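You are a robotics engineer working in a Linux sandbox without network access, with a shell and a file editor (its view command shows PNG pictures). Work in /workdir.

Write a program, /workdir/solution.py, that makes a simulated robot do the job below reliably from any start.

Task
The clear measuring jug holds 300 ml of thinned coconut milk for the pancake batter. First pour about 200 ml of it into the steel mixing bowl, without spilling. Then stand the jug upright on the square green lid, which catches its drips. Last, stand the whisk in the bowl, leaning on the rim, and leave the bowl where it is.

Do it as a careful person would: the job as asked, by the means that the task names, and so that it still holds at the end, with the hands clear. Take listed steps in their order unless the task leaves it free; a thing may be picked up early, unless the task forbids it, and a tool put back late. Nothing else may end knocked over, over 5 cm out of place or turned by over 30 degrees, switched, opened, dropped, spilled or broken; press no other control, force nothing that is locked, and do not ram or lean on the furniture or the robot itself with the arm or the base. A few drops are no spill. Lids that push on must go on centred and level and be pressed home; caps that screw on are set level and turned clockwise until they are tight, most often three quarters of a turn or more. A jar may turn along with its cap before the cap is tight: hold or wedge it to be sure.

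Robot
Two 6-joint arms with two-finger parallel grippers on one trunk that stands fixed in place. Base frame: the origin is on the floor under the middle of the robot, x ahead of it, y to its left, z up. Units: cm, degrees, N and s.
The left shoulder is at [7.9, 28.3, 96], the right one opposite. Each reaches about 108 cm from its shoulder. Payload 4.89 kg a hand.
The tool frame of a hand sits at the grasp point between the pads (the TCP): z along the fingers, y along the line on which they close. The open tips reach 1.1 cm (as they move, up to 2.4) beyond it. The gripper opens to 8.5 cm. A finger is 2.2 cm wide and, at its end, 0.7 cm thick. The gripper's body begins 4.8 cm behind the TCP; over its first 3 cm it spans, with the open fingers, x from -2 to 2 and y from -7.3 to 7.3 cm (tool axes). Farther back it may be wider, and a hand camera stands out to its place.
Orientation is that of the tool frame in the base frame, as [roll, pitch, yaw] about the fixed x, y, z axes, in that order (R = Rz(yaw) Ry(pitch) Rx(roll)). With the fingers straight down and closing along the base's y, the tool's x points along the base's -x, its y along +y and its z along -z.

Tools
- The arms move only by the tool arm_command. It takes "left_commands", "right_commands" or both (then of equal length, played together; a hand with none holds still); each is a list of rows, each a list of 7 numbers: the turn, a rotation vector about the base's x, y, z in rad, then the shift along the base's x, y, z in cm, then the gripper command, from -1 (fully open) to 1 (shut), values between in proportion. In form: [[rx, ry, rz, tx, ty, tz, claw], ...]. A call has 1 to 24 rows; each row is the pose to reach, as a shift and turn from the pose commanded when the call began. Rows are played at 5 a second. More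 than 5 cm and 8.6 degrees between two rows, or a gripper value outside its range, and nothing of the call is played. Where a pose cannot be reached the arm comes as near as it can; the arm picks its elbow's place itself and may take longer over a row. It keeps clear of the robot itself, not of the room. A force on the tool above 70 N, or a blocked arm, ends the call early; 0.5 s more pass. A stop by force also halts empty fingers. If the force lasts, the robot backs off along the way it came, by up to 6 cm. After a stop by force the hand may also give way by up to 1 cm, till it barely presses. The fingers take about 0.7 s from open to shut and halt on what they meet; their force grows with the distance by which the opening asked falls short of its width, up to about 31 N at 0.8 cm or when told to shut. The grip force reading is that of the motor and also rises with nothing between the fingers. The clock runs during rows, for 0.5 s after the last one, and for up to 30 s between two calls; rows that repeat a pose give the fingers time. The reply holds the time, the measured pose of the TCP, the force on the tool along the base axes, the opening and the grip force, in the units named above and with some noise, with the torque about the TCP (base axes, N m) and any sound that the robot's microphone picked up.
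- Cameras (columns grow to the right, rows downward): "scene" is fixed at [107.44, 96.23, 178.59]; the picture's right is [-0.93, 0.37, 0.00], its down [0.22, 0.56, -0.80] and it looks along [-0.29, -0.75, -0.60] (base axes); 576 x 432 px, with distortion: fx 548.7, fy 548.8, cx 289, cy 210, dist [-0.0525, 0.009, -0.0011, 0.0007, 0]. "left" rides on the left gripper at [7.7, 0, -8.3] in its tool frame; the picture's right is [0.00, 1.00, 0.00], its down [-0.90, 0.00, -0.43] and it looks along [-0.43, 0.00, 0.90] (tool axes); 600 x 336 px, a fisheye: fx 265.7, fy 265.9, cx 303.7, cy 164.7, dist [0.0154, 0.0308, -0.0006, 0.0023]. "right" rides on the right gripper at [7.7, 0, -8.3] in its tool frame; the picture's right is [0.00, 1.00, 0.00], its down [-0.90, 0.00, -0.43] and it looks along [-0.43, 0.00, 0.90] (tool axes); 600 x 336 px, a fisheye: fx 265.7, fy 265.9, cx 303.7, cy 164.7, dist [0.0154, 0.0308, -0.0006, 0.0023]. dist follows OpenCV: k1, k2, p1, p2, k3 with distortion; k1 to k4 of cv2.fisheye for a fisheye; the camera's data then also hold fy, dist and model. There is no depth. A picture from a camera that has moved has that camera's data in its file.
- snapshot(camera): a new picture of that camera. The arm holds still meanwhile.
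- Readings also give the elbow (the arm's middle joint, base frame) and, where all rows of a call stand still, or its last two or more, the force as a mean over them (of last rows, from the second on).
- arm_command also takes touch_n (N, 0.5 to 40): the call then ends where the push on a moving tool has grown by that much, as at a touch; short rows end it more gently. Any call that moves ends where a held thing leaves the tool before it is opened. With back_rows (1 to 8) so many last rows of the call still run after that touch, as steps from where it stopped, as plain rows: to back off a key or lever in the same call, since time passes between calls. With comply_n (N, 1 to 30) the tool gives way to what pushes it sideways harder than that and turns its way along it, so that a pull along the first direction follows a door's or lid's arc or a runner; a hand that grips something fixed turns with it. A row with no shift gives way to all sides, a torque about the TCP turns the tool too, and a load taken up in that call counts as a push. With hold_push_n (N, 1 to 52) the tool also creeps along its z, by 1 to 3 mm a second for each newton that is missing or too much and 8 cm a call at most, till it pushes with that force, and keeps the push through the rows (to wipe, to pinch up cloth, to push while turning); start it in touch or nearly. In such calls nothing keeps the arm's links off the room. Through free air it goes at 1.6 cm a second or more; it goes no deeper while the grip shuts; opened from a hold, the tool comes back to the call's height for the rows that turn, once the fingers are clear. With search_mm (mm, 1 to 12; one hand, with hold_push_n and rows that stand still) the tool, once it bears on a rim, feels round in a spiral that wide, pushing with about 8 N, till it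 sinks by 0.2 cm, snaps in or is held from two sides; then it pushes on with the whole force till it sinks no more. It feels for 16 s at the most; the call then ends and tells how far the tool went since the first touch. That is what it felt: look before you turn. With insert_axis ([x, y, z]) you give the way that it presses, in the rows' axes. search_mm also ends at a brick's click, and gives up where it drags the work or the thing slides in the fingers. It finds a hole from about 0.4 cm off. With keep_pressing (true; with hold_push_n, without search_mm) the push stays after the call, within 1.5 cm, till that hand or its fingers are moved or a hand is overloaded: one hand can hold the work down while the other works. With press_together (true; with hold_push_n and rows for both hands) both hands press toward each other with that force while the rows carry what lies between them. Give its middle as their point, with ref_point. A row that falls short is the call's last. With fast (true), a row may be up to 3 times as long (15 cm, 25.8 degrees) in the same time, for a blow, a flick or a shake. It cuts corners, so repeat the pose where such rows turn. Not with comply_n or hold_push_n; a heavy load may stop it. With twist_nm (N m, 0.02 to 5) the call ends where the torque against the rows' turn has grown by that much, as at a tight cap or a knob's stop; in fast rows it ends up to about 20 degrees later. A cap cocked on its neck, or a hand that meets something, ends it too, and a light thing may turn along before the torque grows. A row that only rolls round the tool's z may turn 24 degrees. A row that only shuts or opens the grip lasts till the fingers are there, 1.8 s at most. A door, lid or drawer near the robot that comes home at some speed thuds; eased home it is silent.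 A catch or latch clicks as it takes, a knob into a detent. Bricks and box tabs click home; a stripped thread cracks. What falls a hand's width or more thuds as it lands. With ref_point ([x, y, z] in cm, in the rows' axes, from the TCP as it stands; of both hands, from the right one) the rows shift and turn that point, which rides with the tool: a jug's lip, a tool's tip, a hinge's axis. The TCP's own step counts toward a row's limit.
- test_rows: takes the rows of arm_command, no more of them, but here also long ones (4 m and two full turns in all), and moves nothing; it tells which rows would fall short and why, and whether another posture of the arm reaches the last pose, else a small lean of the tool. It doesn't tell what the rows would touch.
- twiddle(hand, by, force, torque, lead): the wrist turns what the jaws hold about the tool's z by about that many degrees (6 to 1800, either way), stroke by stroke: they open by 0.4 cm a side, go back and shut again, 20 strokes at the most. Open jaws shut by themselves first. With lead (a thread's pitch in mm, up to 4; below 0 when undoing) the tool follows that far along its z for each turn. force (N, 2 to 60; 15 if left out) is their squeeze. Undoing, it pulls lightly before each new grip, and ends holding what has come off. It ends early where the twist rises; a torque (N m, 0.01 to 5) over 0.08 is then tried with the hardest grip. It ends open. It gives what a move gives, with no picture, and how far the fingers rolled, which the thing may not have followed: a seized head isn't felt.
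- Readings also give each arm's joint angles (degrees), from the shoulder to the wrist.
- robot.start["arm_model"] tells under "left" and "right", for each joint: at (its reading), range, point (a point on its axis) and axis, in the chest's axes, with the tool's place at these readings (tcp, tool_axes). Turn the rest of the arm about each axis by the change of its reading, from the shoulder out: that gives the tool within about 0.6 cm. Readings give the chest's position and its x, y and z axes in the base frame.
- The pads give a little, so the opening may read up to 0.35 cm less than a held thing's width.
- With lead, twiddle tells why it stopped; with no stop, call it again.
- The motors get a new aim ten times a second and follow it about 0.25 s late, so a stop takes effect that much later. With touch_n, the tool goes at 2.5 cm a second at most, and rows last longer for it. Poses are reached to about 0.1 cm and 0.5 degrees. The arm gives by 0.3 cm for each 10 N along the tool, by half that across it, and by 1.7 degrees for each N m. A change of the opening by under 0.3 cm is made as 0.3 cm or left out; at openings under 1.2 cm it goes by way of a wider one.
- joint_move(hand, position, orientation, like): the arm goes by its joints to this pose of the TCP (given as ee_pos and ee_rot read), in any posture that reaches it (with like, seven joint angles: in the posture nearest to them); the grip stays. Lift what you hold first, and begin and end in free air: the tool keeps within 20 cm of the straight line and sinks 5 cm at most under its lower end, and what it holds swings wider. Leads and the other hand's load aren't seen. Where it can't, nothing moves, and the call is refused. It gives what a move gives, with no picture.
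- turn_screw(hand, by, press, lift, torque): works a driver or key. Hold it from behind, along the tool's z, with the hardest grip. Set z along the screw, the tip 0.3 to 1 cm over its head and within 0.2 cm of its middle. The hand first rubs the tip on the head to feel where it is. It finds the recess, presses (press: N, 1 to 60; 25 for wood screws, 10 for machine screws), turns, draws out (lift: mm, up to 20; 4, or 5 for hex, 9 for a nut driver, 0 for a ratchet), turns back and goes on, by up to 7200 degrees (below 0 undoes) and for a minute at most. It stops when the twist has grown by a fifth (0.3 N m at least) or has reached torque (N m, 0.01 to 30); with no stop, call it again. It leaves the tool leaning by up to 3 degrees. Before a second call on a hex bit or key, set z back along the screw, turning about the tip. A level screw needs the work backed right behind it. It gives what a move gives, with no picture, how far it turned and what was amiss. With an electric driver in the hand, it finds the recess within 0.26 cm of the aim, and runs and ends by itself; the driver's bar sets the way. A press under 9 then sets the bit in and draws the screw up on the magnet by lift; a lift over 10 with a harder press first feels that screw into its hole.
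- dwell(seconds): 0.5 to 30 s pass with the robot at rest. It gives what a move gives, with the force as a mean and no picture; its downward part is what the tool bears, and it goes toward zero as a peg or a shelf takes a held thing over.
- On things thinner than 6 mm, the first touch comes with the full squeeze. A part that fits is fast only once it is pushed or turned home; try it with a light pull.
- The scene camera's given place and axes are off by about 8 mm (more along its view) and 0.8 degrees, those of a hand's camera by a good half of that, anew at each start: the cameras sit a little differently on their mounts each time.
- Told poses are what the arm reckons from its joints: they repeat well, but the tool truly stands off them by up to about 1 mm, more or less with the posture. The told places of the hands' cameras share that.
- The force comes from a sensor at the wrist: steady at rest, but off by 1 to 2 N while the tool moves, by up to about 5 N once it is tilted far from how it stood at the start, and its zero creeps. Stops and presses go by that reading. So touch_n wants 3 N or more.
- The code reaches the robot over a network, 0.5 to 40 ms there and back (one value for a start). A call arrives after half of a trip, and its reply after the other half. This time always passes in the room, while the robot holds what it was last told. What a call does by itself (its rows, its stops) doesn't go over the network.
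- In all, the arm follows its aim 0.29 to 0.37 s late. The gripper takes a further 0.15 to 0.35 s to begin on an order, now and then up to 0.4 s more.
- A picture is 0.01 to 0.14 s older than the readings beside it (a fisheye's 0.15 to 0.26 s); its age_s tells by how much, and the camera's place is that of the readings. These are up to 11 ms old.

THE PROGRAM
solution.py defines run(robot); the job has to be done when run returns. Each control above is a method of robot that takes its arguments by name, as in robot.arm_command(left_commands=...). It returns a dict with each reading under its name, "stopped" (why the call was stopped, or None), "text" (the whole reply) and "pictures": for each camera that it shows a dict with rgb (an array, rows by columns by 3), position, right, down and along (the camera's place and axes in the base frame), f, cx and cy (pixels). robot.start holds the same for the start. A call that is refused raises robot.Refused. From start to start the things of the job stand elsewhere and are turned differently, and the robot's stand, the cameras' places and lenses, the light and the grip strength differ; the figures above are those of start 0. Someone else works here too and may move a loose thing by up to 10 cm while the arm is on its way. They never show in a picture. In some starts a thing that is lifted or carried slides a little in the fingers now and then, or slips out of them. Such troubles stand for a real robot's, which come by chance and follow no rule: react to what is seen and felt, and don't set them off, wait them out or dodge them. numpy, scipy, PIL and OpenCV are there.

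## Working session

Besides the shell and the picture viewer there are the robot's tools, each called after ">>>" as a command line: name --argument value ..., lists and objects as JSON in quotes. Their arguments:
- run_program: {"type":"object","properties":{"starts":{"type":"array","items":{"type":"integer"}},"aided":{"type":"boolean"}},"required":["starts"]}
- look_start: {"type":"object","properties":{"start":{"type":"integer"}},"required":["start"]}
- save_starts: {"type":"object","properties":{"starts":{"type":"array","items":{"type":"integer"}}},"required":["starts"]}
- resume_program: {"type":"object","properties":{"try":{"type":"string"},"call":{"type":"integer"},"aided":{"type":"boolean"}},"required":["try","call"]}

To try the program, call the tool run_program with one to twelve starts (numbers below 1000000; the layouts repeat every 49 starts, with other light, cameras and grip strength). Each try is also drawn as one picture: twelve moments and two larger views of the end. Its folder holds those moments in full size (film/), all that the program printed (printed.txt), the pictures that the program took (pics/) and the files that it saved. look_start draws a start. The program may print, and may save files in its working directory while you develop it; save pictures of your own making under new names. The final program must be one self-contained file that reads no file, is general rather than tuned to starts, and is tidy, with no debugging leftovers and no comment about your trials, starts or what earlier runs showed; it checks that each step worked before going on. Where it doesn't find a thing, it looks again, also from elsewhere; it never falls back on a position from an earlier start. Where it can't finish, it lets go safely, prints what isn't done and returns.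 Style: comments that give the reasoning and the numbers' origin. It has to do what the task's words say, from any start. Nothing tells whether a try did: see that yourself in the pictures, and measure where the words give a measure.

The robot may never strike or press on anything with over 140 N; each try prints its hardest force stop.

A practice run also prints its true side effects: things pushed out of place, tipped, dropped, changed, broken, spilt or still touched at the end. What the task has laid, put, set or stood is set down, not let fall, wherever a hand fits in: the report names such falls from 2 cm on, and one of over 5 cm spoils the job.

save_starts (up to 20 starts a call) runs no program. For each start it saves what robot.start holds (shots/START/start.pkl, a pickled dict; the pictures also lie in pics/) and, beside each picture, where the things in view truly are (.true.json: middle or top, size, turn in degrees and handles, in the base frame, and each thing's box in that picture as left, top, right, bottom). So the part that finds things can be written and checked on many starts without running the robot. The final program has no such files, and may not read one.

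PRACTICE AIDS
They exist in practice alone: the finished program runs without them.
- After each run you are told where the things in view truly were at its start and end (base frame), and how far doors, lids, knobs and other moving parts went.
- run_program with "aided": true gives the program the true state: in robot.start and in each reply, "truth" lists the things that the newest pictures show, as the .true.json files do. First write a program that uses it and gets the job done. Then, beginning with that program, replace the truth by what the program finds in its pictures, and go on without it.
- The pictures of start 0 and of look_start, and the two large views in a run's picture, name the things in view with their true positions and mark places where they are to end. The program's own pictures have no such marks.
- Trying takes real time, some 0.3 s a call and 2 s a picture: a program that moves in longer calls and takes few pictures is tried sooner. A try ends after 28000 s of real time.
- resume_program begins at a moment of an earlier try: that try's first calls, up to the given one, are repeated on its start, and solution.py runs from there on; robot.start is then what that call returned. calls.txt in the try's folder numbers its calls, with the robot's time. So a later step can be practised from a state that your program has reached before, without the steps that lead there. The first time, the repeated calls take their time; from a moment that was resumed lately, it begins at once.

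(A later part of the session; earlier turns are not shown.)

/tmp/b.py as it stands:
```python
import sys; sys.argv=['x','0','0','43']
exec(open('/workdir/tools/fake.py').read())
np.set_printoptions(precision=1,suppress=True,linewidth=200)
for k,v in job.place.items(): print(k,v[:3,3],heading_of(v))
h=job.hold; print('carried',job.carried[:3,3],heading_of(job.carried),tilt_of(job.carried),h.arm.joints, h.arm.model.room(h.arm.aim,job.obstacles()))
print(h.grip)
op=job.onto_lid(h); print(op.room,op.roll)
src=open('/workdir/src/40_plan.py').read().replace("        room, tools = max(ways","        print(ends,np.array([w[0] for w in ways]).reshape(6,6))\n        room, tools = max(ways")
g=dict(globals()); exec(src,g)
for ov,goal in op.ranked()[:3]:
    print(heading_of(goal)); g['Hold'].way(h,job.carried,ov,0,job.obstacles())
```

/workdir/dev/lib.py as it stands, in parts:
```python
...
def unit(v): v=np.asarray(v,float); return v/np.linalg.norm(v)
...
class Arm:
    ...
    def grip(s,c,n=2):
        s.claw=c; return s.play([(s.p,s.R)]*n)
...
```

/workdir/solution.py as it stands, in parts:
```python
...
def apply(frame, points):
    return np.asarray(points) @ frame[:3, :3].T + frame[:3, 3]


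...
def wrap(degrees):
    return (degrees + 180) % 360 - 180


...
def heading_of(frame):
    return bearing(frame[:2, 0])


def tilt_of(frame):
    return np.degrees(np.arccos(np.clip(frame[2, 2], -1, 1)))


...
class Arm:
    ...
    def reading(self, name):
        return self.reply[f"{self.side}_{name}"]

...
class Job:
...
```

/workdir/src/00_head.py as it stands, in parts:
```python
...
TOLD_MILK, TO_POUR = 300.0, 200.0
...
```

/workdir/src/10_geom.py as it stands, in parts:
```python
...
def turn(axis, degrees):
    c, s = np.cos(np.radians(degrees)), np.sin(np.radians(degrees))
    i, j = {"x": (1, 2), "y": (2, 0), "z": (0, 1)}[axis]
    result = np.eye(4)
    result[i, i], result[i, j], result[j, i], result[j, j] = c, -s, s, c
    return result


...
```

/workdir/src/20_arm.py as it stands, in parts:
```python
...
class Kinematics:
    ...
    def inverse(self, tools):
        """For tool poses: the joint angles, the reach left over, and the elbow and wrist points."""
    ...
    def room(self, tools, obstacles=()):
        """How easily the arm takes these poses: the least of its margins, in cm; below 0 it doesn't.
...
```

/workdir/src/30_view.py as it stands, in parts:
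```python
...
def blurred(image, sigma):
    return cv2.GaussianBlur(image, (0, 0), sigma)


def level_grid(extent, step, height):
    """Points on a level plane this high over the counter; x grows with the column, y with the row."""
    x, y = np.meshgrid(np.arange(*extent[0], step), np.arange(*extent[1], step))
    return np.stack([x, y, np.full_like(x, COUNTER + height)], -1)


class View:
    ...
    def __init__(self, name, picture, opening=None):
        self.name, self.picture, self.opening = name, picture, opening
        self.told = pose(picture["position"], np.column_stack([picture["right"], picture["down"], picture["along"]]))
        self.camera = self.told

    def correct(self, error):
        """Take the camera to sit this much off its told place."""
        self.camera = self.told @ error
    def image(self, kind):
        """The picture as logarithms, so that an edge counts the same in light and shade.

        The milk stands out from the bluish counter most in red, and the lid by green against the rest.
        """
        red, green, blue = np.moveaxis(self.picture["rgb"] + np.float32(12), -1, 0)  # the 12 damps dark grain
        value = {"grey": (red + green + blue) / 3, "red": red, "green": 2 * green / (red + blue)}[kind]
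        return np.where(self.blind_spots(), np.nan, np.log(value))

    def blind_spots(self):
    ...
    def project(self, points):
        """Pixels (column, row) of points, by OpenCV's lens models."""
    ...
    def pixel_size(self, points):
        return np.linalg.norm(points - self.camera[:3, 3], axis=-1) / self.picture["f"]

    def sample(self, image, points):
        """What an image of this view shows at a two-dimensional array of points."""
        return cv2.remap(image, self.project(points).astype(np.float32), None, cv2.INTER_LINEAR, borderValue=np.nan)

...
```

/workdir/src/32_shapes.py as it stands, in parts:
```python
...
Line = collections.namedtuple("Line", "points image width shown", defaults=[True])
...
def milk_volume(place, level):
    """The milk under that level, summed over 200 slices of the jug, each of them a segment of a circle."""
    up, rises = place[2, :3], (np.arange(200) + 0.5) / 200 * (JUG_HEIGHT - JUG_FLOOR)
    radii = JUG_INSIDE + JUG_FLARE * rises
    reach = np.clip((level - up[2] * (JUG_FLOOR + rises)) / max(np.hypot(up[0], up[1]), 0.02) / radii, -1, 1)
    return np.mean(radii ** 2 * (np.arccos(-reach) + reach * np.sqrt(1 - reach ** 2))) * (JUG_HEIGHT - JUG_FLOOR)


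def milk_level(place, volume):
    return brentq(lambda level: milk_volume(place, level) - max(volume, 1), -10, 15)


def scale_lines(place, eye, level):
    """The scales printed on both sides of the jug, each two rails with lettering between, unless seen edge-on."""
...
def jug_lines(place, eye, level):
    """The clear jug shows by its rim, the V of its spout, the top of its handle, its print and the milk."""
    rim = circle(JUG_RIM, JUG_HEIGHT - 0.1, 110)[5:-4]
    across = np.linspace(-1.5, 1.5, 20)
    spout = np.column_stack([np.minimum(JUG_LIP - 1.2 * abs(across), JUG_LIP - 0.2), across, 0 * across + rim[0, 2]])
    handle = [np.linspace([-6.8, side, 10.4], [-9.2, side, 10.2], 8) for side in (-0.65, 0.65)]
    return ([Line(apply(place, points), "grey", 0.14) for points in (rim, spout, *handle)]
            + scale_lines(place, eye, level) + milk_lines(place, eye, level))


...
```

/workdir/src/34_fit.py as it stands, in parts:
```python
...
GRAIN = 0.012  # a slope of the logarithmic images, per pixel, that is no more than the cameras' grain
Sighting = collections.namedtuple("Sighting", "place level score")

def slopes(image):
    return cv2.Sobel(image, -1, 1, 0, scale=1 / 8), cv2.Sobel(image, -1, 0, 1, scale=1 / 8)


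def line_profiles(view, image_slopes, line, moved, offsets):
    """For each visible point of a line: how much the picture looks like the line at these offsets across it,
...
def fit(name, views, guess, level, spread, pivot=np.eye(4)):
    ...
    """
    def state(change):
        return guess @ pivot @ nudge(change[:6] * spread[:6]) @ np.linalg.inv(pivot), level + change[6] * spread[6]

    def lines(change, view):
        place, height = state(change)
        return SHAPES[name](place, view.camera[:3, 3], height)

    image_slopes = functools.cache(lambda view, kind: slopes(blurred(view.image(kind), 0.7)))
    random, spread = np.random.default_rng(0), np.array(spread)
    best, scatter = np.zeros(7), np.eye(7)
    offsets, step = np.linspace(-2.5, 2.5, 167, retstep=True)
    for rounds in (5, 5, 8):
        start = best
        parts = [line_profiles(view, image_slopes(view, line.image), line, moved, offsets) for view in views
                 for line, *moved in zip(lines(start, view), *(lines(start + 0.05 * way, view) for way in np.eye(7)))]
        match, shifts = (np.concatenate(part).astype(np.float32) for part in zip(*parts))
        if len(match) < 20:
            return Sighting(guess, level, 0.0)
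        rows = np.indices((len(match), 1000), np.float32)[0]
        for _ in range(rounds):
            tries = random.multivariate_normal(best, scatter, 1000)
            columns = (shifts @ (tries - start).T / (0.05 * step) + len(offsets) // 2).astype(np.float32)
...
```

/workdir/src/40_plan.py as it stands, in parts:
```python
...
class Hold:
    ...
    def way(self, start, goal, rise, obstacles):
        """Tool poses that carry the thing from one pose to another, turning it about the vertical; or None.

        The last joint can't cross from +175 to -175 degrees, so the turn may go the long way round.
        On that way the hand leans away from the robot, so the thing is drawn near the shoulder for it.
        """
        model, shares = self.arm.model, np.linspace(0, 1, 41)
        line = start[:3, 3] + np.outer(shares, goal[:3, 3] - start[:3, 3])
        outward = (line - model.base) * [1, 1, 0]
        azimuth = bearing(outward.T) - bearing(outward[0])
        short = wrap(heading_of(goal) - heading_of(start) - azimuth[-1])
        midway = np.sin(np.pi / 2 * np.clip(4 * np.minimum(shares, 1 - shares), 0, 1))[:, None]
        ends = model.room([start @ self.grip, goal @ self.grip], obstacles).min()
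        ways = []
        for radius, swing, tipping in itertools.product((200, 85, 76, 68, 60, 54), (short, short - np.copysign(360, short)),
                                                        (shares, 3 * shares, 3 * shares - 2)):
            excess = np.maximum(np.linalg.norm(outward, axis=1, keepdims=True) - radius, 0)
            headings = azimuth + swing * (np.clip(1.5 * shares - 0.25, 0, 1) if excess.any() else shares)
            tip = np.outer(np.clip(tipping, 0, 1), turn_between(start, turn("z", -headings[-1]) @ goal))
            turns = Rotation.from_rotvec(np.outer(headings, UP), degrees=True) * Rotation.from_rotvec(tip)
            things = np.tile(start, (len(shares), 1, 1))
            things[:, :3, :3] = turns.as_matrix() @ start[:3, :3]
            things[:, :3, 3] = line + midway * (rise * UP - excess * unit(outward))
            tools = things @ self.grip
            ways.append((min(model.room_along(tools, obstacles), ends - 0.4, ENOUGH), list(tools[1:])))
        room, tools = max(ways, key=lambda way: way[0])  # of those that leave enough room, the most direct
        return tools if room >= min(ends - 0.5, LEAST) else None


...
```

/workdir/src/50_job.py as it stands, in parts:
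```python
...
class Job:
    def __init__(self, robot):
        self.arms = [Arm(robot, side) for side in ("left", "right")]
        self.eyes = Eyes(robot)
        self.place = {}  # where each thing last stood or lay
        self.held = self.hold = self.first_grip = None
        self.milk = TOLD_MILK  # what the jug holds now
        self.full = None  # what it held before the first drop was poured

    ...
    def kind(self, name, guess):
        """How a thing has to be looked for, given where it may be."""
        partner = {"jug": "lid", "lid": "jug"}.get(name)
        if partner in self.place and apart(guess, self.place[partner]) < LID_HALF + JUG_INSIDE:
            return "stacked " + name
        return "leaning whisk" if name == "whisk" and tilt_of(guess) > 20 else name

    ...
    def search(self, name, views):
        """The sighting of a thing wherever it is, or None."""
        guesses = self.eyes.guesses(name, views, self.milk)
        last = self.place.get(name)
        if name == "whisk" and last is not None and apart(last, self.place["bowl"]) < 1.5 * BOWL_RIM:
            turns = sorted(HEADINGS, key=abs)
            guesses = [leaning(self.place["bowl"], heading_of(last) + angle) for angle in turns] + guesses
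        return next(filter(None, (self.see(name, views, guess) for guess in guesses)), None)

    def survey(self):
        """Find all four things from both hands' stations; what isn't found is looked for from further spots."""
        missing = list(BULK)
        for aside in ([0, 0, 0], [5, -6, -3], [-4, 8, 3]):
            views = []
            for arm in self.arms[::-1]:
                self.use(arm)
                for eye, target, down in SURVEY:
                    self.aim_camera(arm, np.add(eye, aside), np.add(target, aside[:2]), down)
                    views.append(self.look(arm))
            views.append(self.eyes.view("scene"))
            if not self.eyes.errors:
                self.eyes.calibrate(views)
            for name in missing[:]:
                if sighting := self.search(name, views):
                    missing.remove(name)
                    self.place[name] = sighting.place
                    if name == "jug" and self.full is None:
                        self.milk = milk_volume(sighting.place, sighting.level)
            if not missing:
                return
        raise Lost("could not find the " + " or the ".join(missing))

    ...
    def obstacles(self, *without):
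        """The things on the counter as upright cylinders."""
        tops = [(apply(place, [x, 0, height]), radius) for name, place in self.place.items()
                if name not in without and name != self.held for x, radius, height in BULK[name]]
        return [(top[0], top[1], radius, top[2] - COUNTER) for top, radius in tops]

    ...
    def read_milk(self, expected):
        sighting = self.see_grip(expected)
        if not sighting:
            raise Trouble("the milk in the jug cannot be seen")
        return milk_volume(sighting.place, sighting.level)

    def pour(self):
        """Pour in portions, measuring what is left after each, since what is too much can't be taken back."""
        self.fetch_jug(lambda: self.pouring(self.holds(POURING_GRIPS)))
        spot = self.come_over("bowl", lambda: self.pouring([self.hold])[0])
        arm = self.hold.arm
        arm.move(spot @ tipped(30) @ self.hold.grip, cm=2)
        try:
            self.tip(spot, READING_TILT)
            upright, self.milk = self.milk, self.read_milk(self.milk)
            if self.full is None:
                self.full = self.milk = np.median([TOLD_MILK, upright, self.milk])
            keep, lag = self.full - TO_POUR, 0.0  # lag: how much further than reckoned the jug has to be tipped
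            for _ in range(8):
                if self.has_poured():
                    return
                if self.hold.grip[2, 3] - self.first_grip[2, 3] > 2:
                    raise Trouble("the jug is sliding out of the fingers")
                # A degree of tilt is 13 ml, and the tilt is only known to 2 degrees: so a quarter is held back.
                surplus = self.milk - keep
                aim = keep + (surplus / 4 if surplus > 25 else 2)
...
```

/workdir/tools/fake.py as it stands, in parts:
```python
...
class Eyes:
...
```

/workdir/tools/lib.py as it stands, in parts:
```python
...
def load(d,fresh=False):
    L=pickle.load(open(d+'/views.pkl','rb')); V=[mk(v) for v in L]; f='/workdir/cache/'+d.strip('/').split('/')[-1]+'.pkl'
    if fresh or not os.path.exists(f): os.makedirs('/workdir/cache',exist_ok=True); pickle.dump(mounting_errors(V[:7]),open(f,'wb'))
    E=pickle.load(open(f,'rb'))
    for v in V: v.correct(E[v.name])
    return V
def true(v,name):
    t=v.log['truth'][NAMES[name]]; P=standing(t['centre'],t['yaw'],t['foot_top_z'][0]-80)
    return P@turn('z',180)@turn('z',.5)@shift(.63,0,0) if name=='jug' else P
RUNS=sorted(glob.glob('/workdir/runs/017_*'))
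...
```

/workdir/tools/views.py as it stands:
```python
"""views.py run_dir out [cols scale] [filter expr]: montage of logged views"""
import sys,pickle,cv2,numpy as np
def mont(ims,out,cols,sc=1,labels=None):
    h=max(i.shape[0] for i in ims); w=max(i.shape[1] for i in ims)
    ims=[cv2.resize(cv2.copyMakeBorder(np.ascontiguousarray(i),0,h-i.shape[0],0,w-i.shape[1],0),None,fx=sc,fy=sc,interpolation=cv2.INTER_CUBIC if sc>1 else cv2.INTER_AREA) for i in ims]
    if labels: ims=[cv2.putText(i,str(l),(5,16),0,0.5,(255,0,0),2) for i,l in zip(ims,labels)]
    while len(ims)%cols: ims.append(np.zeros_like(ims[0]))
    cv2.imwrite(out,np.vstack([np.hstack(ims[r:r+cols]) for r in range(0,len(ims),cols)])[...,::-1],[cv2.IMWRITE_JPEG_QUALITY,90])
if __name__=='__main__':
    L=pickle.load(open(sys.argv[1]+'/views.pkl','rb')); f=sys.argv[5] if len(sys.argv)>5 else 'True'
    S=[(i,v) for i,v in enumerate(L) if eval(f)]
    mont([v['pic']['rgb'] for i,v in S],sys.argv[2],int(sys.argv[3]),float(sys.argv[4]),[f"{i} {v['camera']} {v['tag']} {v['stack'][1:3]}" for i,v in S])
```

```bash
cd /workdir && cat >> /tmp/b.py <<'E'
src=open('/workdir/src/40_plan.py').read().replace("            ways.append(","            if radius==60 and abs(swing)>180: print(model.room(tools,obstacles)); print(model.inverse(tools)[0][np.argmin(model.room(tools,obstacles))],model.inverse(tools)[1].min())\n            ways.append(")
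g=dict(globals()); exec(src,g)
g['Hold'].way(h,job.carried,ov,0,job.obstacles())
E
python /tmp/b.py | tail -9
```

```text
[ 1.8  2.3  2.   1.6  1.2  0.7  0.3  1.3  5.1  6.1  5.   4.2  3.6  1.8  0.1 -0.5  0.1  1.4  2.3  3.3  3.1  3.2  4.1  5.8  8.1  9.2  9.6 10.1 10.4 10.7 10.3 10.5 10.5  9.9  9.1  8.8  8.5  8.2  7.9
  7.8  7.4]
[ 28.8  26.8  71.4  83.3 133.5 -53.7] 2.3980872454842057
[ 1.8  2.1  1.5  0.9  0.4 -0.1 -0.5  0.5  4.4  5.5  4.8  4.3  4.2  3.5  2.6  2.2  2.6  3.2  4.   4.9  5.7  6.9  8.   8.5  9.   9.4  9.8 10.2 10.4 10.6 10.6 10.5 10.1  9.5  9.1  8.8  8.5  8.3  8.
  7.8  7.4]
[   7.4    9.   108.3  161.1   84.2 -173.4] 2.3980872454842057
[ 1.8  2.5  2.2  1.9  1.6  1.2  0.9  1.9  5.6  6.5  5.2  4.1  3.4  1.  -1.3 -2.2 -1.1  0.4  1.3  2.   0.2 -1.7 -1.7 -1.7  0.5  2.5  5.2  8.9 10.4 10.3  8.8  8.   8.5 10.7  9.2  8.7  8.3  8.   7.8
  7.7  7.4]
[ 32.7  24.4  78.4  87.6 141.5 -44.7] -0.5842402787881156
```

```bash
cd /workdir && python - <<'E'
s=open('/workdir/src/40_plan.py').read()
a=s.index('        for radius, swing, tipping in'); b=s.index('            tip = np.outer(')
s=s[:a]+'''        for radius, swing, wait, tipping in itertools.product(
                (200, 85, 76, 68, 60, 54), (short, short - np.copysign(360, short)), (0, 0.08, 0.17),
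                (shares, 3 * shares, 3 * shares - 2)):
            excess = np.maximum(np.linalg.norm(outward, axis=1, keepdims=True) - radius, 0)
            headings = azimuth + swing * np.interp(shares, [wait, 1 - wait], [0, 1])
'''+s[b:]
open('/workdir/src/40_plan.py','w').write(s)
E
cat > dev/log.py <<'E'


# ---- development logging (not part of the final program)
import pickle, inspect, time
NAMES={'jug':'measuring jug','bowl':'steel mixing bowl','lid':'green tub lid','whisk':'whisk'}
np.set_printoptions(precision=2,suppress=True,linewidth=200)
LOG=[]; KNOWN={}; SEES=[]
class Spy:
    def __init__(s,robot): s.r=robot; s.start=robot.start; s.Refused=robot.Refused; s.last=robot.start; s.n=0
    def __getattr__(s,k):
        def call(**kw):
            s.last=r=getattr(s.r,k)(**kw); s.n+=1
            if r['stopped']: print('   stop',s.n,r['stopped'][:110])
            if k=='snapshot' and 'truth' in r:
                t=r['truth']; t=t['things'] if isinstance(t,dict) else t
                for x in t:
                    if x['name'] in KNOWN and x['name']!=NAMES.get(JOB.held) and x['name'] in NAMES.values() and np.linalg.norm(np.subtract(x['centre'],KNOWN[x['name']]['centre']))>.4 and x['name'] in (NAMES['bowl'],NAMES['lid']): print('   MOVED',x['name'],KNOWN[x['name']]['centre'],x['centre'])
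                    KNOWN[x['name']]=x
            return r
        return call
_view=Eyes.view
def view(s,camera,opening=None):
    v=_view(s,camera,opening); v.i=len(LOG)
    LOG.append(dict(camera=camera,pic=v.picture,opening=opening,truth=dict(KNOWN),tag='',call=s.robot.n,stack=[f.function for f in inspect.stack(0)[1:7]])); return v
Eyes.view=view
def off(name,P):
    if NAMES[name] not in KNOWN: return f'{P[:3,3]} h{heading_of(P):.0f} t{tilt_of(P):.1f}'
    t=KNOWN[NAMES[name]]; c=apply(P,{'jug':[-.63,0,6.25],'whisk':[0,0,2.7],'bowl':[0,0,5.7],'lid':[0,0,.55]}[name]); a=wrap(heading_of(P)-t['yaw']-181*(name=='jug'))
    a=0 if name=='bowl' else (a+45)%90-45 if name=='lid' else a
    return f"err {c-t['centre']} h{a:+.0f} tilt {tilt_of(P):.1f}/{t['tilt']}"
_see=Eyes.see; _fit=fit
def fit(*a):
    global LASTFIT; LASTFIT=_fit(*a); return LASTFIT
def see(s,kind,views,guess,milk,tool=None):
    r=_see(s,kind,views,guess,milk,tool); f=LASTFIT; n=kind.split()[-1]
    SEES.append(dict(kind=kind,views=[v.i for v in views],guess=guess,milk=milk,tool=tool,fit=tuple(f),call=s.robot.n))
    if kind!='held jug': print(f"  {s.robot.n} see {kind} v{views[0].i}+{len(views)} {f.score:.2f}{'' if r else ' NO'} {off(n,f.place)}"+(f' {milk_volume(f.place,f.level):.0f}ml' if n=='jug' else ''))
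    return r
Eyes.see=see
_grip=Job.see_grip
def see_grip(s,milk=None):
    k=len(SEES); before=s.carried; r=_grip(s,milk)
    if s.held=='jug':
        f=max((Sighting(*x['fit']) for x in SEES[k:]),key=lambda f:f.score)
        print(f"  {s.eyes.robot.n} held v{SEES[-1]['views'][0]} {f.score:.2f} {off('jug',f.place)} was {tilt_of(before):.1f} slid {s.hold.grip[2,3]-s.first_grip[2,3]:.1f} w{s.hold.arm.reading('gripper_width')} {milk_volume(f.place,f.level):.0f}ml",'' if milk is None else f'exp {milk:.0f} '+str([round(milk_volume(*x['fit'][:2])) for x in SEES[k:]]))
    return r
Job.see_grip=see_grip
_tip=Job.tip
def tip(s,spot,tilt,degrees=4.):
    if degrees<1: print(f'  pour at {tilt:.1f}')
    return _tip(s,spot,tilt,degrees)
Job.tip=tip
_init=Job.__init__
def init(s,robot):
    global JOB; JOB=s; _init(s,robot)
Job.__init__=init
_run=run
def run(robot):
    spy=Spy(robot); t0=time.process_time()
    try: _run(spy)
    finally:
        print('time',spy.last['time'],'cpu',round(time.process_time()-t0),'calls',spy.n); pickle.dump(LOG,open('views.pkl','wb')); pickle.dump(SEES,open('sees.pkl','wb'))
E
export OMP_NUM_THREADS=1; python tools/fake.py 0 0 43 1 12 21 38; cat src/*.py dev/log.py > solution.py; df -h /workdir | tail -1; du -sh runs
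```

```text
43 183s 102 room 0.1 cpu 3.5 | jug L 2.0 q6 -164 ->q6 -134 5cm 32 | jug L 1.8 q6 121 ->q6 115 44cm -30 | whisk L 0.2 q6 115 ->q6 -3 33cm -83
 1 144s 82 room 1.6 cpu 1.7 | jug L 4.0 q6 87 ->q6 -167 32cm 76 | whisk L 3.6 q6 116 ->q6 3 36cm -67
12 178s 103 room 0.6 cpu 4.0 | jug R 5.6 q6 155 ->q6 57 0cm 86 | jug L 0.6 q6 125 ->q6 132 36cm -15 | whisk L 5.0 q6 83 ->q6 79 44cm 8
21 154s 86 room 0.9 cpu 1.9 | jug L 4.7 q6 -154 ->q6 163 28cm -60 | whisk L 3.7 q6 67 ->q6 150 39cm 74
38 175s 101 room 0.7 cpu 3.4 | jug L 4.3 q6 -156 ->q6 -135 0cm 20 | jug L 2.9 q6 151 ->q6 162 43cm -15 | whisk L 0.7 q6 -60 ->q6 -18 36cm 59
/dev/vda        252G  2.4G   79G   3% /
852M	runs
```

>>> run_program --starts '[34,43]' --aided true

```text
start 34: the program ran to its end; ended at 181 s after 121 calls; force stops 0; side effects: none; picture: runs/020_start34/film.png
truly, at the start (base frame, cm): measuring jug middle [76.5, -5.4, 86.3], turned -176.0 degrees; steel mixing bowl middle [75.5, 20.0, 85.7], turned -82.0 degrees; green tub lid middle [61.4, -33.0, 80.5], turned 52.0 degrees; whisk middle [54.7, 7.6, 82.7], turned -95.0 degrees; mixing bowl top [75.5, 20.0, 80.4], turned -82.0 degrees
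truly, at the end (base frame, cm): measuring jug middle [60.7, -33.2, 87.0], turned -179.0 degrees; steel mixing bowl middle [75.5, 20.0, 85.7], turned -82.0 degrees; green tub lid middle [61.4, -33.1, 80.5], turned 52.0 degrees; whisk middle [75.6, 25.7, 90.2], turned -91.0 degrees; mixing bowl top [75.5, 20.0, 80.4], turned -82.0 degrees
truly, parts that move: kitchen scale tare button slides from 0 (shut) to 2 (open) mm: -0 at the start, -0 to -0 on the way, -0 at the end
  24 see bowl v0+7 0.76 err [-0.05 -0.05  0.  ] h+0 tilt 0.0/0
  24 see lid v0+7 1.17 err [-0.   -0.03  0.05] h-0 tilt 0.0/0
  24 see jug v0+7 0.61 err [ 0.11  0.01 -0.05] h+0 tilt 0.0/0 296ml
  24 see whisk v0+7 0.52 err [-0.19  0.06  0.  ] h-1 tilt 0.0/0
  30 see jug v7+3 0.55 err [ 0.09  0.11 -0.05] h-2 tilt 0.0/0 297ml
  30 see jug v7+3 0.55 err [ 0.09  0.11 -0.05] h-2 tilt 0.0/0 298ml
  36 held v10 0.58 err [ 0.1   0.14 -0.01] h-2 tilt 0.7/1 was 0.0 slid 0.0 w0.57 306ml 
  42 see bowl v11+3 0.79 err [-0.04  0.    0.  ] h+0 tilt 0.0/0
  42 see bowl v11+3 0.79 err [-0.04 -0.    0.  ] h+0 tilt 0.0/0
  47 held v14 0.65 err [ 0.03  0.2  -0.  ] h-2 tilt 41.2/41 was 42.0 slid -0.0 w0.57 288ml exp 296 [286, 286, 287, 288, 289, 325]
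  pour at 62.6
  53 held v15 0.64 err [-0.05  0.25  0.12] h-2 tilt 42.3/42 was 42.0 slid -0.2 w0.57 150ml exp 146 [148, 149, 150, 150, 150, 151]
  pour at 65.6
  59 held v16 0.62 err [-0.09  0.23  0.1 ] h-2 tilt 42.0/42 was 42.0 slid -0.1 w0.57 110ml exp 110 [106, 108, 109, 109, 109, 110]
  pour at 66.6
  65 held v17 0.64 err [-0.03  0.25  0.21] h-1 tilt 42.5/42 was 42.0 slid -0.2 w0.57 95ml exp 98 [93, 94, 94, 94, 95, 95]
  72 see lid v18+3 0.87 err [ 0.01 -0.04  0.05] h+0 tilt 0.0/0
  72 see lid v18+3 0.87 err [ 0.02 -0.04  0.05] h+1 tilt 0.0/0
  76 held v21 0.50 err [ 0.01  0.13 -0.06] h-2 tilt 0.7/1 was 0.0 slid 0.1 w0.57 104ml 
   stop 78 stopped in row 8 (left hand): the force on the tool changed by as much as was asked; the commanded pose now li
  84 see stacked jug v22+3 0.63 err [ 0.12  0.15 -0.04] h-2 tilt 1.4/0 82ml
  84 see stacked lid v22+3 0.35 err [-0.05  0.04  0.05] h+1 tilt 0.0/0
  90 see whisk v25+3 0.42 err [-0.1   0.13  0.  ] h-0 tilt 0.0/0
  90 see whisk v25+3 0.41 err [0.02 0.1  0.  ] h+1 tilt 0.0/0
  98 see held whisk v28+3 0.33 err [-0.19  0.26 -0.19] h-0 tilt 1.6/0
  104 see bowl v31+3 0.75 err [-0.04 -0.01  0.  ] h+0 tilt 0.0/0
  104 see bowl v31+3 0.75 err [-0.05 -0.03  0.  ] h+0 tilt 0.0/0
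  110 see held whisk v34+3 0.32 err [-0.13  0.38 -0.11] h+1 tilt 40.2/38
  118 see bowl v37+3 0.71 err [-0.05 -0.04  0.  ] h+0 tilt 0.0/0
  118 see bowl v37+3 0.71 err [-0.05 -0.04  0.  ] h+0 tilt 0.0/0
  118 see leaning whisk v37+3 0.36 err [-0.24  0.47 -0.57] h-0 tilt 42.2/37
Done, with 201 ml poured.
time 181.1 cpu 25 calls 121

start 43: the program ran to its end; ended at 292 s after 175 calls; force stops 0; side effects: none; picture: runs/020_start43/film.png
truly, at the start (base frame, cm): measuring jug middle [103.4, 1.3, 86.3], turned -168.0 degrees; steel mixing bowl middle [104.1, 32.8, 85.7], turned -94.0 degrees; green tub lid middle [73.7, -31.3, 80.5], turned -101.0 degrees; whisk middle [63.9, 26.5, 82.7], turned 83.0 degrees; mixing bowl top [104.1, 32.8, 80.4], turned -94.0 degrees
truly, at the end (base frame, cm): measuring jug middle [73.0, -31.6, 86.9], turned -163.0 degrees; steel mixing bowl middle [104.1, 32.8, 85.7], turned -94.0 degrees; green tub lid middle [73.6, -31.4, 80.5], turned -100.0 degrees; whisk middle [98.5, 33.2, 90.2], turned 0.0 degrees; mixing bowl top [104.1, 32.8, 80.4], turned -94.0 degrees
truly, parts that move: kitchen scale tare button slides from 0 (shut) to 2 (open) mm: -0 at the start, -0 to -0 on the way, -0 at the end
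 commanded pose now li
  49 see jug v12+3 0.49 err [ 0.03  0.18 -0.05] h-2 tilt 0.0/0 324ml
  49 see jug v12+3 0.49 err [ 0.39  0.01 -0.05] h+6 tilt 0.0/0 297ml
  54 see jug v15+3 0.54 err [ 0.17  0.1  -0.05] h-1 tilt 0.0/0 301ml
  54 see jug v15+3 0.53 err [ 0.2   0.04 -0.05] h+4 tilt 0.0/0 299ml
  60 held v18 0.64 err [ 0.15  0.16 -0.01] h-2 tilt 0.9/1 was 0.0 slid 0.2 w0.7 301ml 
  68 see bowl v19+3 0.72 err [0.14 0.36 0.  ] h+0 tilt 0.0/0
  68 see bowl v19+3 0.72 err [0.14 0.36 0.  ] h+0 tilt 0.0/0
  73 held v22 0.68 err [-0.18  0.1   0.38] h-3 tilt 43.8/44 was 42.0 slid -0.0 w0.61 282ml exp 305 [279, 280, 280, 282, 283, 286]
  pour at 62.3
  79 held v23 0.67 err [-0.09  0.1   0.34] h-2 tilt 41.9/42 was 42.0 slid 0.1 w0.61 154ml exp 150 [150, 151, 153, 153, 154, 155]
  pour at 65.4
  85 held v24 0.67 err [-0.17  0.05  0.38] h-2 tilt 42.2/43 was 42.0 slid 0.0 w0.61 111ml exp 114 [109, 110, 110, 110, 111, 111]
  pour at 66.1
  91 held v25 0.67 err [-0.08  0.06  0.41] h-2 tilt 42.1/42 was 42.0 slid -0.0 w0.61 100ml exp 102 [99, 99, 99, 100, 100, 100]
  100 see lid v26+3 0.75 err [-0.03 -0.04  0.05] h-0 tilt 0.0/0
  100 see lid v26+3 0.75 err [-0.02 -0.06  0.05] h-0 tilt 0.0/0
  104 held v29 0.52 err [ 0.24  0.18 -0.04] h-3 tilt 3.1/4 was 0.0 slid 0.4 w0.58 80ml 
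   stop 106 stopped in row 8 (left hand): the force on the tool changed by as much as was asked; the commanded pose now li
  112 see stacked jug v30+3 0.55 err [ 0.05  0.16 -0.17] h-4 tilt 1.7/2 114ml
  112 see stacked lid v30+3 0.26 err [0.03 0.02 0.05] h+0 tilt 0.0/0
  118 see whisk v33+3 0.19 NO err [-0.03  0.25  0.  ] h+0 tilt 0.0/0
  118 see whisk v33+3 0.22 NO err [ 2.06 -0.19  0.  ] h-12 tilt 0.0/0
  144 see bowl v36+7 0.52 err [0.38 0.37 0.  ] h+0 tilt 0.0/0
  144 see stacked lid v36+7 0.35 err [ 0.02 -0.07  0.05] h-0 tilt 0.0/0
  144 see stacked jug v36+7 0.63 err [ 0.62  0.7  -0.25] h-93 tilt 3.1/2 107ml
  144 see whisk v36+7 0.50 err [0.1  0.17 0.  ] h+0 tilt 0.0/0
  153 see held whisk v43+3 0.18 NO err [0.13 0.35 0.56] h+2 tilt 0.7/0
  159 see bowl v46+3 0.59 err [0.09 0.31 0.  ] h+0 tilt 0.0/0
  159 see bowl v46+3 0.59 err [0.09 0.3  0.  ] h+0 tilt 0.0/0
  165 see held whisk v49+3 0.14 NO err [-0.1   0.35  0.5 ] h+1 tilt 39.9/46
  173 see bowl v52+3 0.64 err [-0.06  0.25  0.  ] h+0 tilt 0.0/0
  173 see bowl v52+3 0.64 err [-0.06  0.25  0.  ] h+0 tilt 0.0/0
  173 see leaning whisk v52+3 0.36 err [-0.11  0.27  0.14] h+2 tilt 32.6/37
Done, with 200 ml poured.
time 291.5 cpu 43 calls 175
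```

```bash
cd /workdir && cat > /tmp/a.py <<'E'
exec(open('/workdir/tools/lib.py').read())
ims=[];lab=[]
X,Z=np.meshgrid(np.arange(-12,11,.05),np.arange(14,-1,-.05)); G=np.stack([X,0*X,Z],-1)
acc=[]
for d in RUNS+sorted(glob.glob('/workdir/runs/018*')):
    V=load(d); T=true(V[6],'jug')
    for v in V[:7]:
        e=unit(apply(np.linalg.inv(T),v.camera[:3,3])-[-8,0,6])
        if abs(e[1])<.55 or v.pixel_size(T[:3,3])>.22: continue
        im=cv2.remap(v.picture['rgb'],v.project(apply(T,G)).astype(np.float32),None,cv2.INTER_CUBIC)
        if im.min(-1).mean()<80: continue
        g=np.log(im.mean(-1)+12).astype(np.float32); acc.append(np.abs(g-blurred(g,6)).clip(0,.1)); ims.append(im); lab.append(v.name[0]+str(e.round(1)))
m=np.repeat((np.mean(acc,0)/.06*255).clip(0,255).astype(np.uint8)[...,None],3,-1); print(len(acc))
for x in range(-11,11,2): cv2.putText(m,str(x),(int((x+12)/.05)-5,295),0,.35,(255,255,0),1)
for z in range(1,13): cv2.putText(m,'-%d'%z,(0,int((14-z)/.05)+3),0,.35,(255,255,0),1)
mont(ims[::3][:11]+[m],'v/w1.jpg',4,1,lab[::3][:11]+['mean'])
E
python /tmp/a.py
```

```text
16
```

View /workdir/v/w1.jpg

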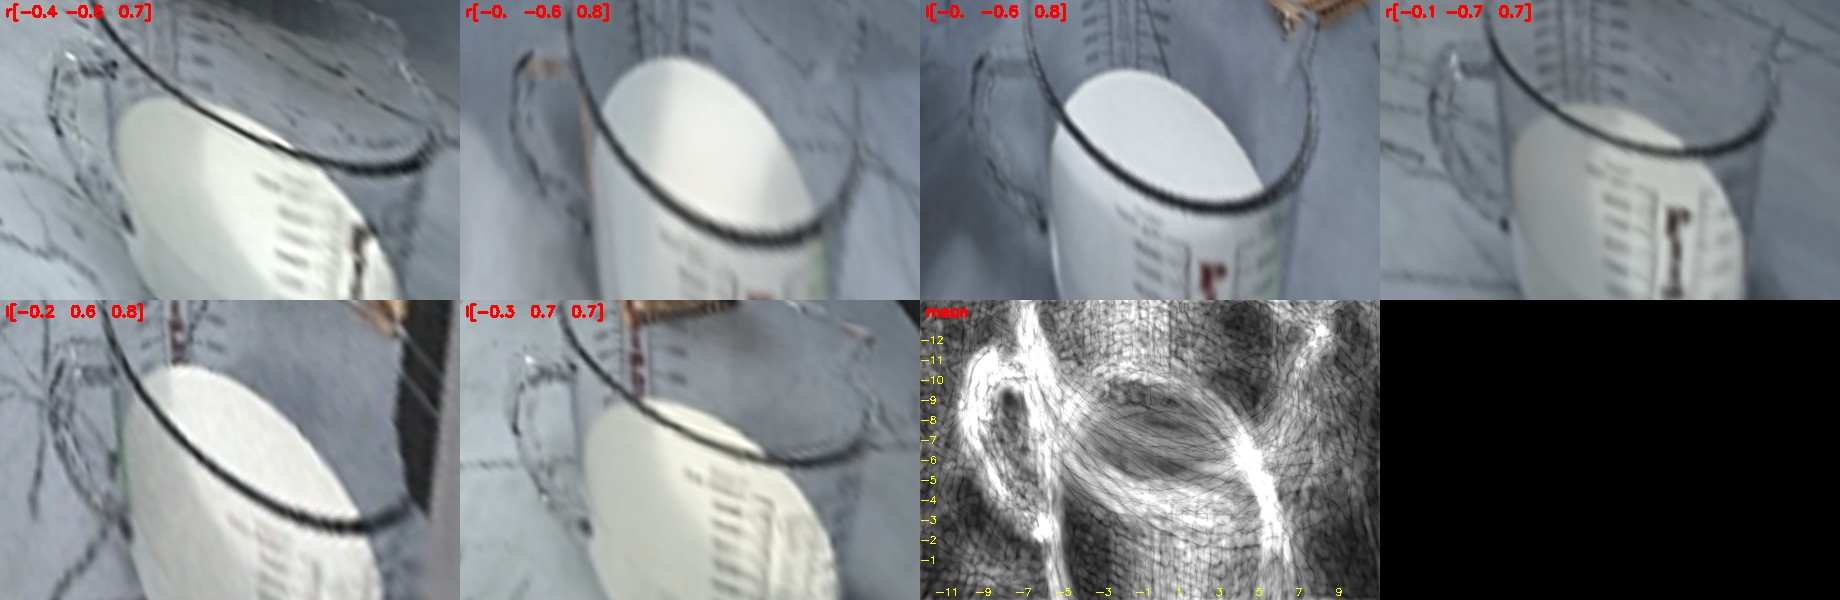

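```bash
cd /workdir && python - <<'E'
s=open('src/32_shapes.py').read()
s=s.replace('''    return ([Line(apply(place, points), "grey", 0.14) for points in (rim, spout, *handle)]
''','''    heights = np.linspace(3, 10, 16)
    ear = np.column_stack([np.interp(heights, [3, 5, 7.5, 9.3, 10], [-6.5, -8.3, -9.3, -9.3, -9]), 0 * heights, heights])
    return ([Line(apply(place, points), "grey", 0.14) for points in (rim, spout, *handle)]
            + [Line(apply(place, ear), "grey", 0.3)]
''').replace("the top of its handle, its print","its handle, its print")
open('src/32_shapes.py','w').write(s)
s=open('src/30_view.py').read()
s=s.replace('''        self.camera = self.told

''','''        self.camera = self.told
        self.slopes = functools.cache(lambda kind: slopes(blurred(self.image(kind), 0.7)))

''').replace('''def level_grid(''','''def slopes(image):
    return cv2.Sobel(image, -1, 1, 0, scale=1 / 8), cv2.Sobel(image, -1, 0, 1, scale=1 / 8)


def level_grid(''')
open('src/30_view.py','w').write(s)
s=open('src/34_fit.py').read()
a=s.index('def slopes'); b=s.index('def fit(')
s=s[:a]+'''def line_profiles(view, line, offsets, moved=()):
    """For each visible point of a line: how much the picture looks like the line at these offsets across it,
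    and the offsets that the moved copies of the line have there. Offsets are in cm at the point's distance."""
    pixels, size = view.project(line.points), view.pixel_size(line.points)
    along = unit(np.gradient(pixels, axis=0))
    across = along @ [[0, 1], [-1, 0]]
    spots = (pixels[:, None] + across[:, None] * (offsets / size[:, None])[..., None]).astype(np.float32)
    slope = np.stack([cv2.remap(part, spots, None, cv2.INTER_LINEAR, borderValue=np.nan)
                      for part in view.slopes(line.image)], -1)
    crosswise, lengthwise = (np.einsum("pok,pk->po", slope, way) for way in (across, along))
    # A slope counts by its direction, and only by the logarithm of its strength, so faint lines count too.
    square = crosswise ** 2 + lengthwise ** 2
    match = np.log1p(square / GRAIN ** 2) * (crosswise ** 2 - lengthwise ** 2) / (square + GRAIN ** 2) / 4
    if not line.width:
        match *= crosswise < 0
    shown = line.shown & np.isfinite(match[:, len(offsets) // 2])
    match = gaussian_filter1d(np.nan_to_num(match), max(line.width, 0.04) / (offsets[1] - offsets[0]), axis=1)
    shifts = np.array([np.sum((view.project(copy.points) - pixels) * across, 1) * size for copy in moved])
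    return match[shown], shifts.reshape(-1, len(pixels)).T[shown]


def facing(views, jug):
    """The jug that was sighted, turned to where its spout, handle and print agree best with the pictures."""
    def agreement(place):
        return sum(line_profiles(view, line, np.linspace(-0.6, 0.6, 13))[0][:, 6].sum()
                   for view in views for line in jug_lines(place, view.camera[:3, 3], jug.level) if line.width)

    return max((jug.place @ turn("z", angle) for angle in range(0, 360, 4)), key=agreement)


'''+s[b:]
s=s.replace('''    image_slopes = functools.cache(lambda view, kind: slopes(blurred(view.image(kind), 0.7)))
''','').replace('line_profiles(view, image_slopes(view, line.image), line, moved, offsets)','line_profiles(view, line, offsets, moved)')
open('src/34_fit.py','w').write(s)
E
cat > /tmp/a.py <<'E'
exec(open('/workdir/tools/lib.py').read())
jobs=[(d,0) for d in RUNS+sorted(glob.glob('/workdir/runs/018*'))]+[('/workdir/runs/020_start43',36)]
for d,k in jobs[int(sys.argv[1])::2]:
    V=load(d)[k:k+7]
    T=true(V[6],'jug'); lv=milk_level(T,100 if k else 300)
    f=fit('jug',V,T,lv,[.6,.6,0,0,0,0,.3]); t0=time.time()
    A=np.arange(0,360,4)
    S=np.array([[sum(line_profiles(view, jug_lines(f.place@turn('z',a), view.camera[:3, 3], lv)[j], np.linspace(-0.6, 0.6, 13))[0][:, 6].sum() for view in V) for j in range(11)] for a in A])
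    S=np.c_[S[:,0],S[:,1],S[:,2:4].sum(1),S[:,4],S[:,5:].sum(1)]; tot=S.sum(1); far=np.abs(wrap(A))>12
    near=np.argmax(np.where(far,-999,tot)); other=np.argmax(np.where(far,tot,-999))
    print(d[-8:],k,'best',wrap(A[near]),'other',wrap(A[other]),'margin %.0f'%(tot[near]-tot[other]),'std %.0f'%tot[far].std(),'over median %.0f'%(tot[near]-np.median(tot)),(S[near]-S[other]).round(),(S[near]-np.median(S,0)).round(),flush=True)
E
export OMP_NUM_THREADS=1; (python /tmp/a.py 0 > /tmp/o0 & python /tmp/a.py 1 > /tmp/o1; wait); sort /tmp/o0 /tmp/o1
```

```text
7_start0 0 best 0 other 176 margin 53 std 30 over median 135 [12. 14. 18. 12. -2.] [12. 32. 19. 13. 55.]
7_start1 0 best 4 other -104 margin 92 std 16 over median 119 [19. 31. 18. 16.  8.] [25. 38. 19. 24. 17.]
7_start2 0 best 0 other 16 margin 88 std 26 over median 134 [ 1. 17. 27. 28. 15.] [14. 13. 27. 30. 48.]
7_start3 0 best 0 other -180 margin 98 std 21 over median 148 [43. 19. 18. 18.  0.] [22. 23. 29. 22. 52.]
7_start5 0 best 0 other -176 margin 87 std 29 over median 168 [12. 35. 21. 20. -1.] [11. 36. 27. 24. 62.]
7_start6 0 best 4 other -176 margin 16 std 24 over median 100 [ -4.  33. -22.   9.   0.] [ 5. 32.  4.  1. 55.]
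7_start8 0 best 0 other -176 margin 91 std 23 over median 143 [13. 17. 29. 29.  4.] [14. 27. 25. 27. 42.]
8_start4 0 best 0 other -16 margin 68 std 19 over median 106 [16. 14. 18. 19.  1.] [25.  6. 23. 20. 36.]
8_start7 0 best 0 other -24 margin 53 std 19 over median 98 [  7. -14.  39.  16.   4.] [16. -1. 40. 18. 27.]
_start11 0 best 4 other 176 margin 44 std 23 over median 101 [  4.  42.  17. -10.  -9.] [ 3. 40. 13.  8. 25.]
_start12 0 best 0 other -176 margin 71 std 20 over median 128 [19. 33. 14.  8. -3.] [16. 29. 23. 15. 42.]
_start20 0 best 0 other -180 margin 81 std 22 over median 127 [27.  6. 17. 30. -0.] [19. 10. 27. 36. 32.]
_start21 0 best 0 other -176 margin 40 std 31 over median 144 [ 5. 23. -2. 23. -8.] [15. 35. 17. 20. 54.]
_start25 0 best 0 other 76 margin 90 std 17 over median 141 [23. 16.  9. 14. 28.] [30. 21. 20. 28. 41.]
_start34 0 best 0 other -180 margin 64 std 21 over median 130 [21. 23.  2. 18.  0.] [28. 19. 13. 20. 50.]
_start43 0 best 0 other -36 margin 110 std 22 over median 146 [18. 25. 28.  1. 38.] [11. 44. 31. 18. 41.]
_start43 36 best 0 other -176 margin 18 std 27 over median 112 [14.  1. -9. 18. -5.] [13.  7.  5. 25. 56.]
_start44 0 best 0 other -176 margin 86 std 20 over median 142 [35.  2. 19. 35. -5.] [29.  7. 27. 37. 40.]
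_start46 0 best 4 other -160 margin 103 std 25 over median 167 [ 3. 68. 12.  6. 13.] [ 9. 66. 15. 13. 68.]
```

```bash
cd /workdir && cat > /tmp/a.py <<'E'
exec(open('/workdir/tools/lib.py').read())
jobs=[(d,0) for d in RUNS+sorted(glob.glob('/workdir/runs/018*'))]+[('/workdir/runs/020_start43',36)]
for d,k in jobs[int(sys.argv[1])::2]:
    V=load(d)[k:k+7]
    T=true(V[6],'jug'); lv=milk_level(T,100 if k else 300)
    f=fit('jug',V,T,lv,[.6,.6,0,0,0,0,.3]); R=[];Q=[]
    for a in (0,180):
        r=[];q=[]
        for v in V:
            l=scale_lines(f.place@turn('z',a),v.camera[:3,3],lv)
            r.append(line_profiles(v,l[4]._replace(image='green',width=.3),np.linspace(-.9,.9,19))[0][:,9].sum())
            rgb=v.picture['rgb']+np.float32(12); im=np.where(v.blind_spots(),np.nan,np.log(rgb[...,0]/rgb[...,1]))
            s=v.sample(im,np.array([x.points for x in l[3:]])); q.append(np.nansum((s[1]-(s[0]+s[2])/2)*l[4].shown))
        R.append(sum(r)); Q.append(sum(q))
    print(d[-8:],k,np.array(R),np.array(Q),flush=True)
E
export OMP_NUM_THREADS=1; (python /tmp/a.py 0 > /tmp/o0 & python /tmp/a.py 1 > /tmp/o1; wait); sort /tmp/o0 /tmp/o1
```

```text
7_start0 0 [ 2.43 -0.09] [ 2.76 -0.03]
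7_start1 0 [ 2.12 -0.01] [ 3.09 -0.08]
7_start2 0 [ 0.7 -0. ] [ 0.99 -0.05]
7_start3 0 [ 3.88 -0.  ] [ 3.25 -0.05]
7_start5 0 [ 4.76 -0.03] [ 4.38 -0.42]
7_start6 0 [0.68 0.03] [ 1.58 -0.02]
7_start8 0 [ 1.99 -0.  ] [1.38 0.11]
8_start4 0 [ 1.76 -0.02] [2.91 0.04]
8_start7 0 [0.22 0.05] [ 1.37 -0.15]
_start11 0 [2.86 0.04] [4.42 0.05]
_start12 0 [2.82 0.04] [ 4.04 -0.12]
_start20 0 [ 0.71 -0.  ] [1.02 0.03]
_start21 0 [1.85 0.04] [3.4  0.02]
_start25 0 [ 1.89 -0.01] [ 2.44 -0.01]
_start34 0 [2.84 0.01] [ 3.1  -0.05]
_start43 0 [1.25 0.  ] [ 0.88 -0.03]
_start43 36 [3.24 0.79] [5.04 0.09]
_start44 0 [ 1.02 -0.02] [ 2.43 -0.07]
_start46 0 [6.69 0.04] [ 7.96 -0.  ]
```

```bash
cd /workdir && python - <<'E'
s=open('src/34_fit.py').read()
s=s.replace('''    return max((jug.place @ turn("z", angle) for angle in range(0, 360, 4)), key=agreement)
''','''    def lettering(place):
        """How much redder than its rails the lettering on the right side is; that on the left side is not."""
        total = 0
        for view in views:
            before, letters, after = scale_lines(place, view.camera[:3, 3], jug.level)[3:]
            red = view.sample(view.image("reddish"), np.array([before.points, letters.points, after.points]))
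            total += np.nansum(([-0.5, 1, -0.5] @ red) * letters.shown)
        return total

    # The rails look the same half a turn round. The factor makes the two measures about equally large.
    best = max((jug.place @ turn("z", angle) for angle in range(0, 360, 4)), key=agreement)
    return max(best, best @ turn("z", 180), key=lambda place: agreement(place) + 40 * lettering(place))
''')
open('src/34_fit.py','w').write(s)
s=open('src/30_view.py').read()
s=s.replace('''"green": 2 * green / (red + blue)}[kind]''','''"green": 2 * green / (red + blue),
                 "reddish": red / green}[kind]''')
open('src/30_view.py','w').write(s)
s=open('src/50_job.py').read()
s=s.replace('''        return next(filter(None, (self.see(name, views, guess) for guess in guesses)), None)
''','''        sighting = next(filter(None, (self.see(name, views, guess) for guess in guesses)), None)
        if name == "jug" and sighting:
            return self.see(name, views, facing(views, sighting))
        return sighting
''')
s=s.replace('''                    if name == "jug" and self.full is None:
                        self.milk = milk_volume(sighting.place, sighting.level)
''','''                    if name == "jug" and self.full is None:
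                        # A millimetre of level is 9 ml, so the stated amount stands unless it is clearly not so.
                        seen = milk_volume(sighting.place, sighting.level)
                        self.full = self.milk = TOLD_MILK if abs(seen - TOLD_MILK) < 15 else seen
''')
s=s.replace('''            upright, self.milk = self.milk, self.read_milk(self.milk)
            if self.full is None:
                self.full = self.milk = np.median([TOLD_MILK, upright, self.milk])
''','''            milk = self.read_milk(self.milk)
            if self.milk < self.full:  # after an interruption
                self.milk = milk
''')
s=s.replace("self.full = None  # what it held before the first drop was poured","self.full = None  # what it held at first")
open('src/50_job.py','w').write(s)
E
cat src/*.py dev/log.py > solution.py; python tools/fake.py 0 0 3
```

```text
Traceback (most recent call last):
  File "/workdir/tools/fake.py", line 41, in <module>
    job.survey(); job.pour(); job.stand_jug(); job.stand_whisk(); job.withdraw(); assert not job.undone(),job.undone()
    ~~~~~~~~~~^^
  File "<string>", line 974, in survey
  File "<string>", line 957, in search
  File "<string>", line 573, in facing
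  File "<string>", line 560, in agreement
  File "<string>", line 561, in <genexpr>
AttributeError: 'NoneType' object has no attribute 'camera'
```

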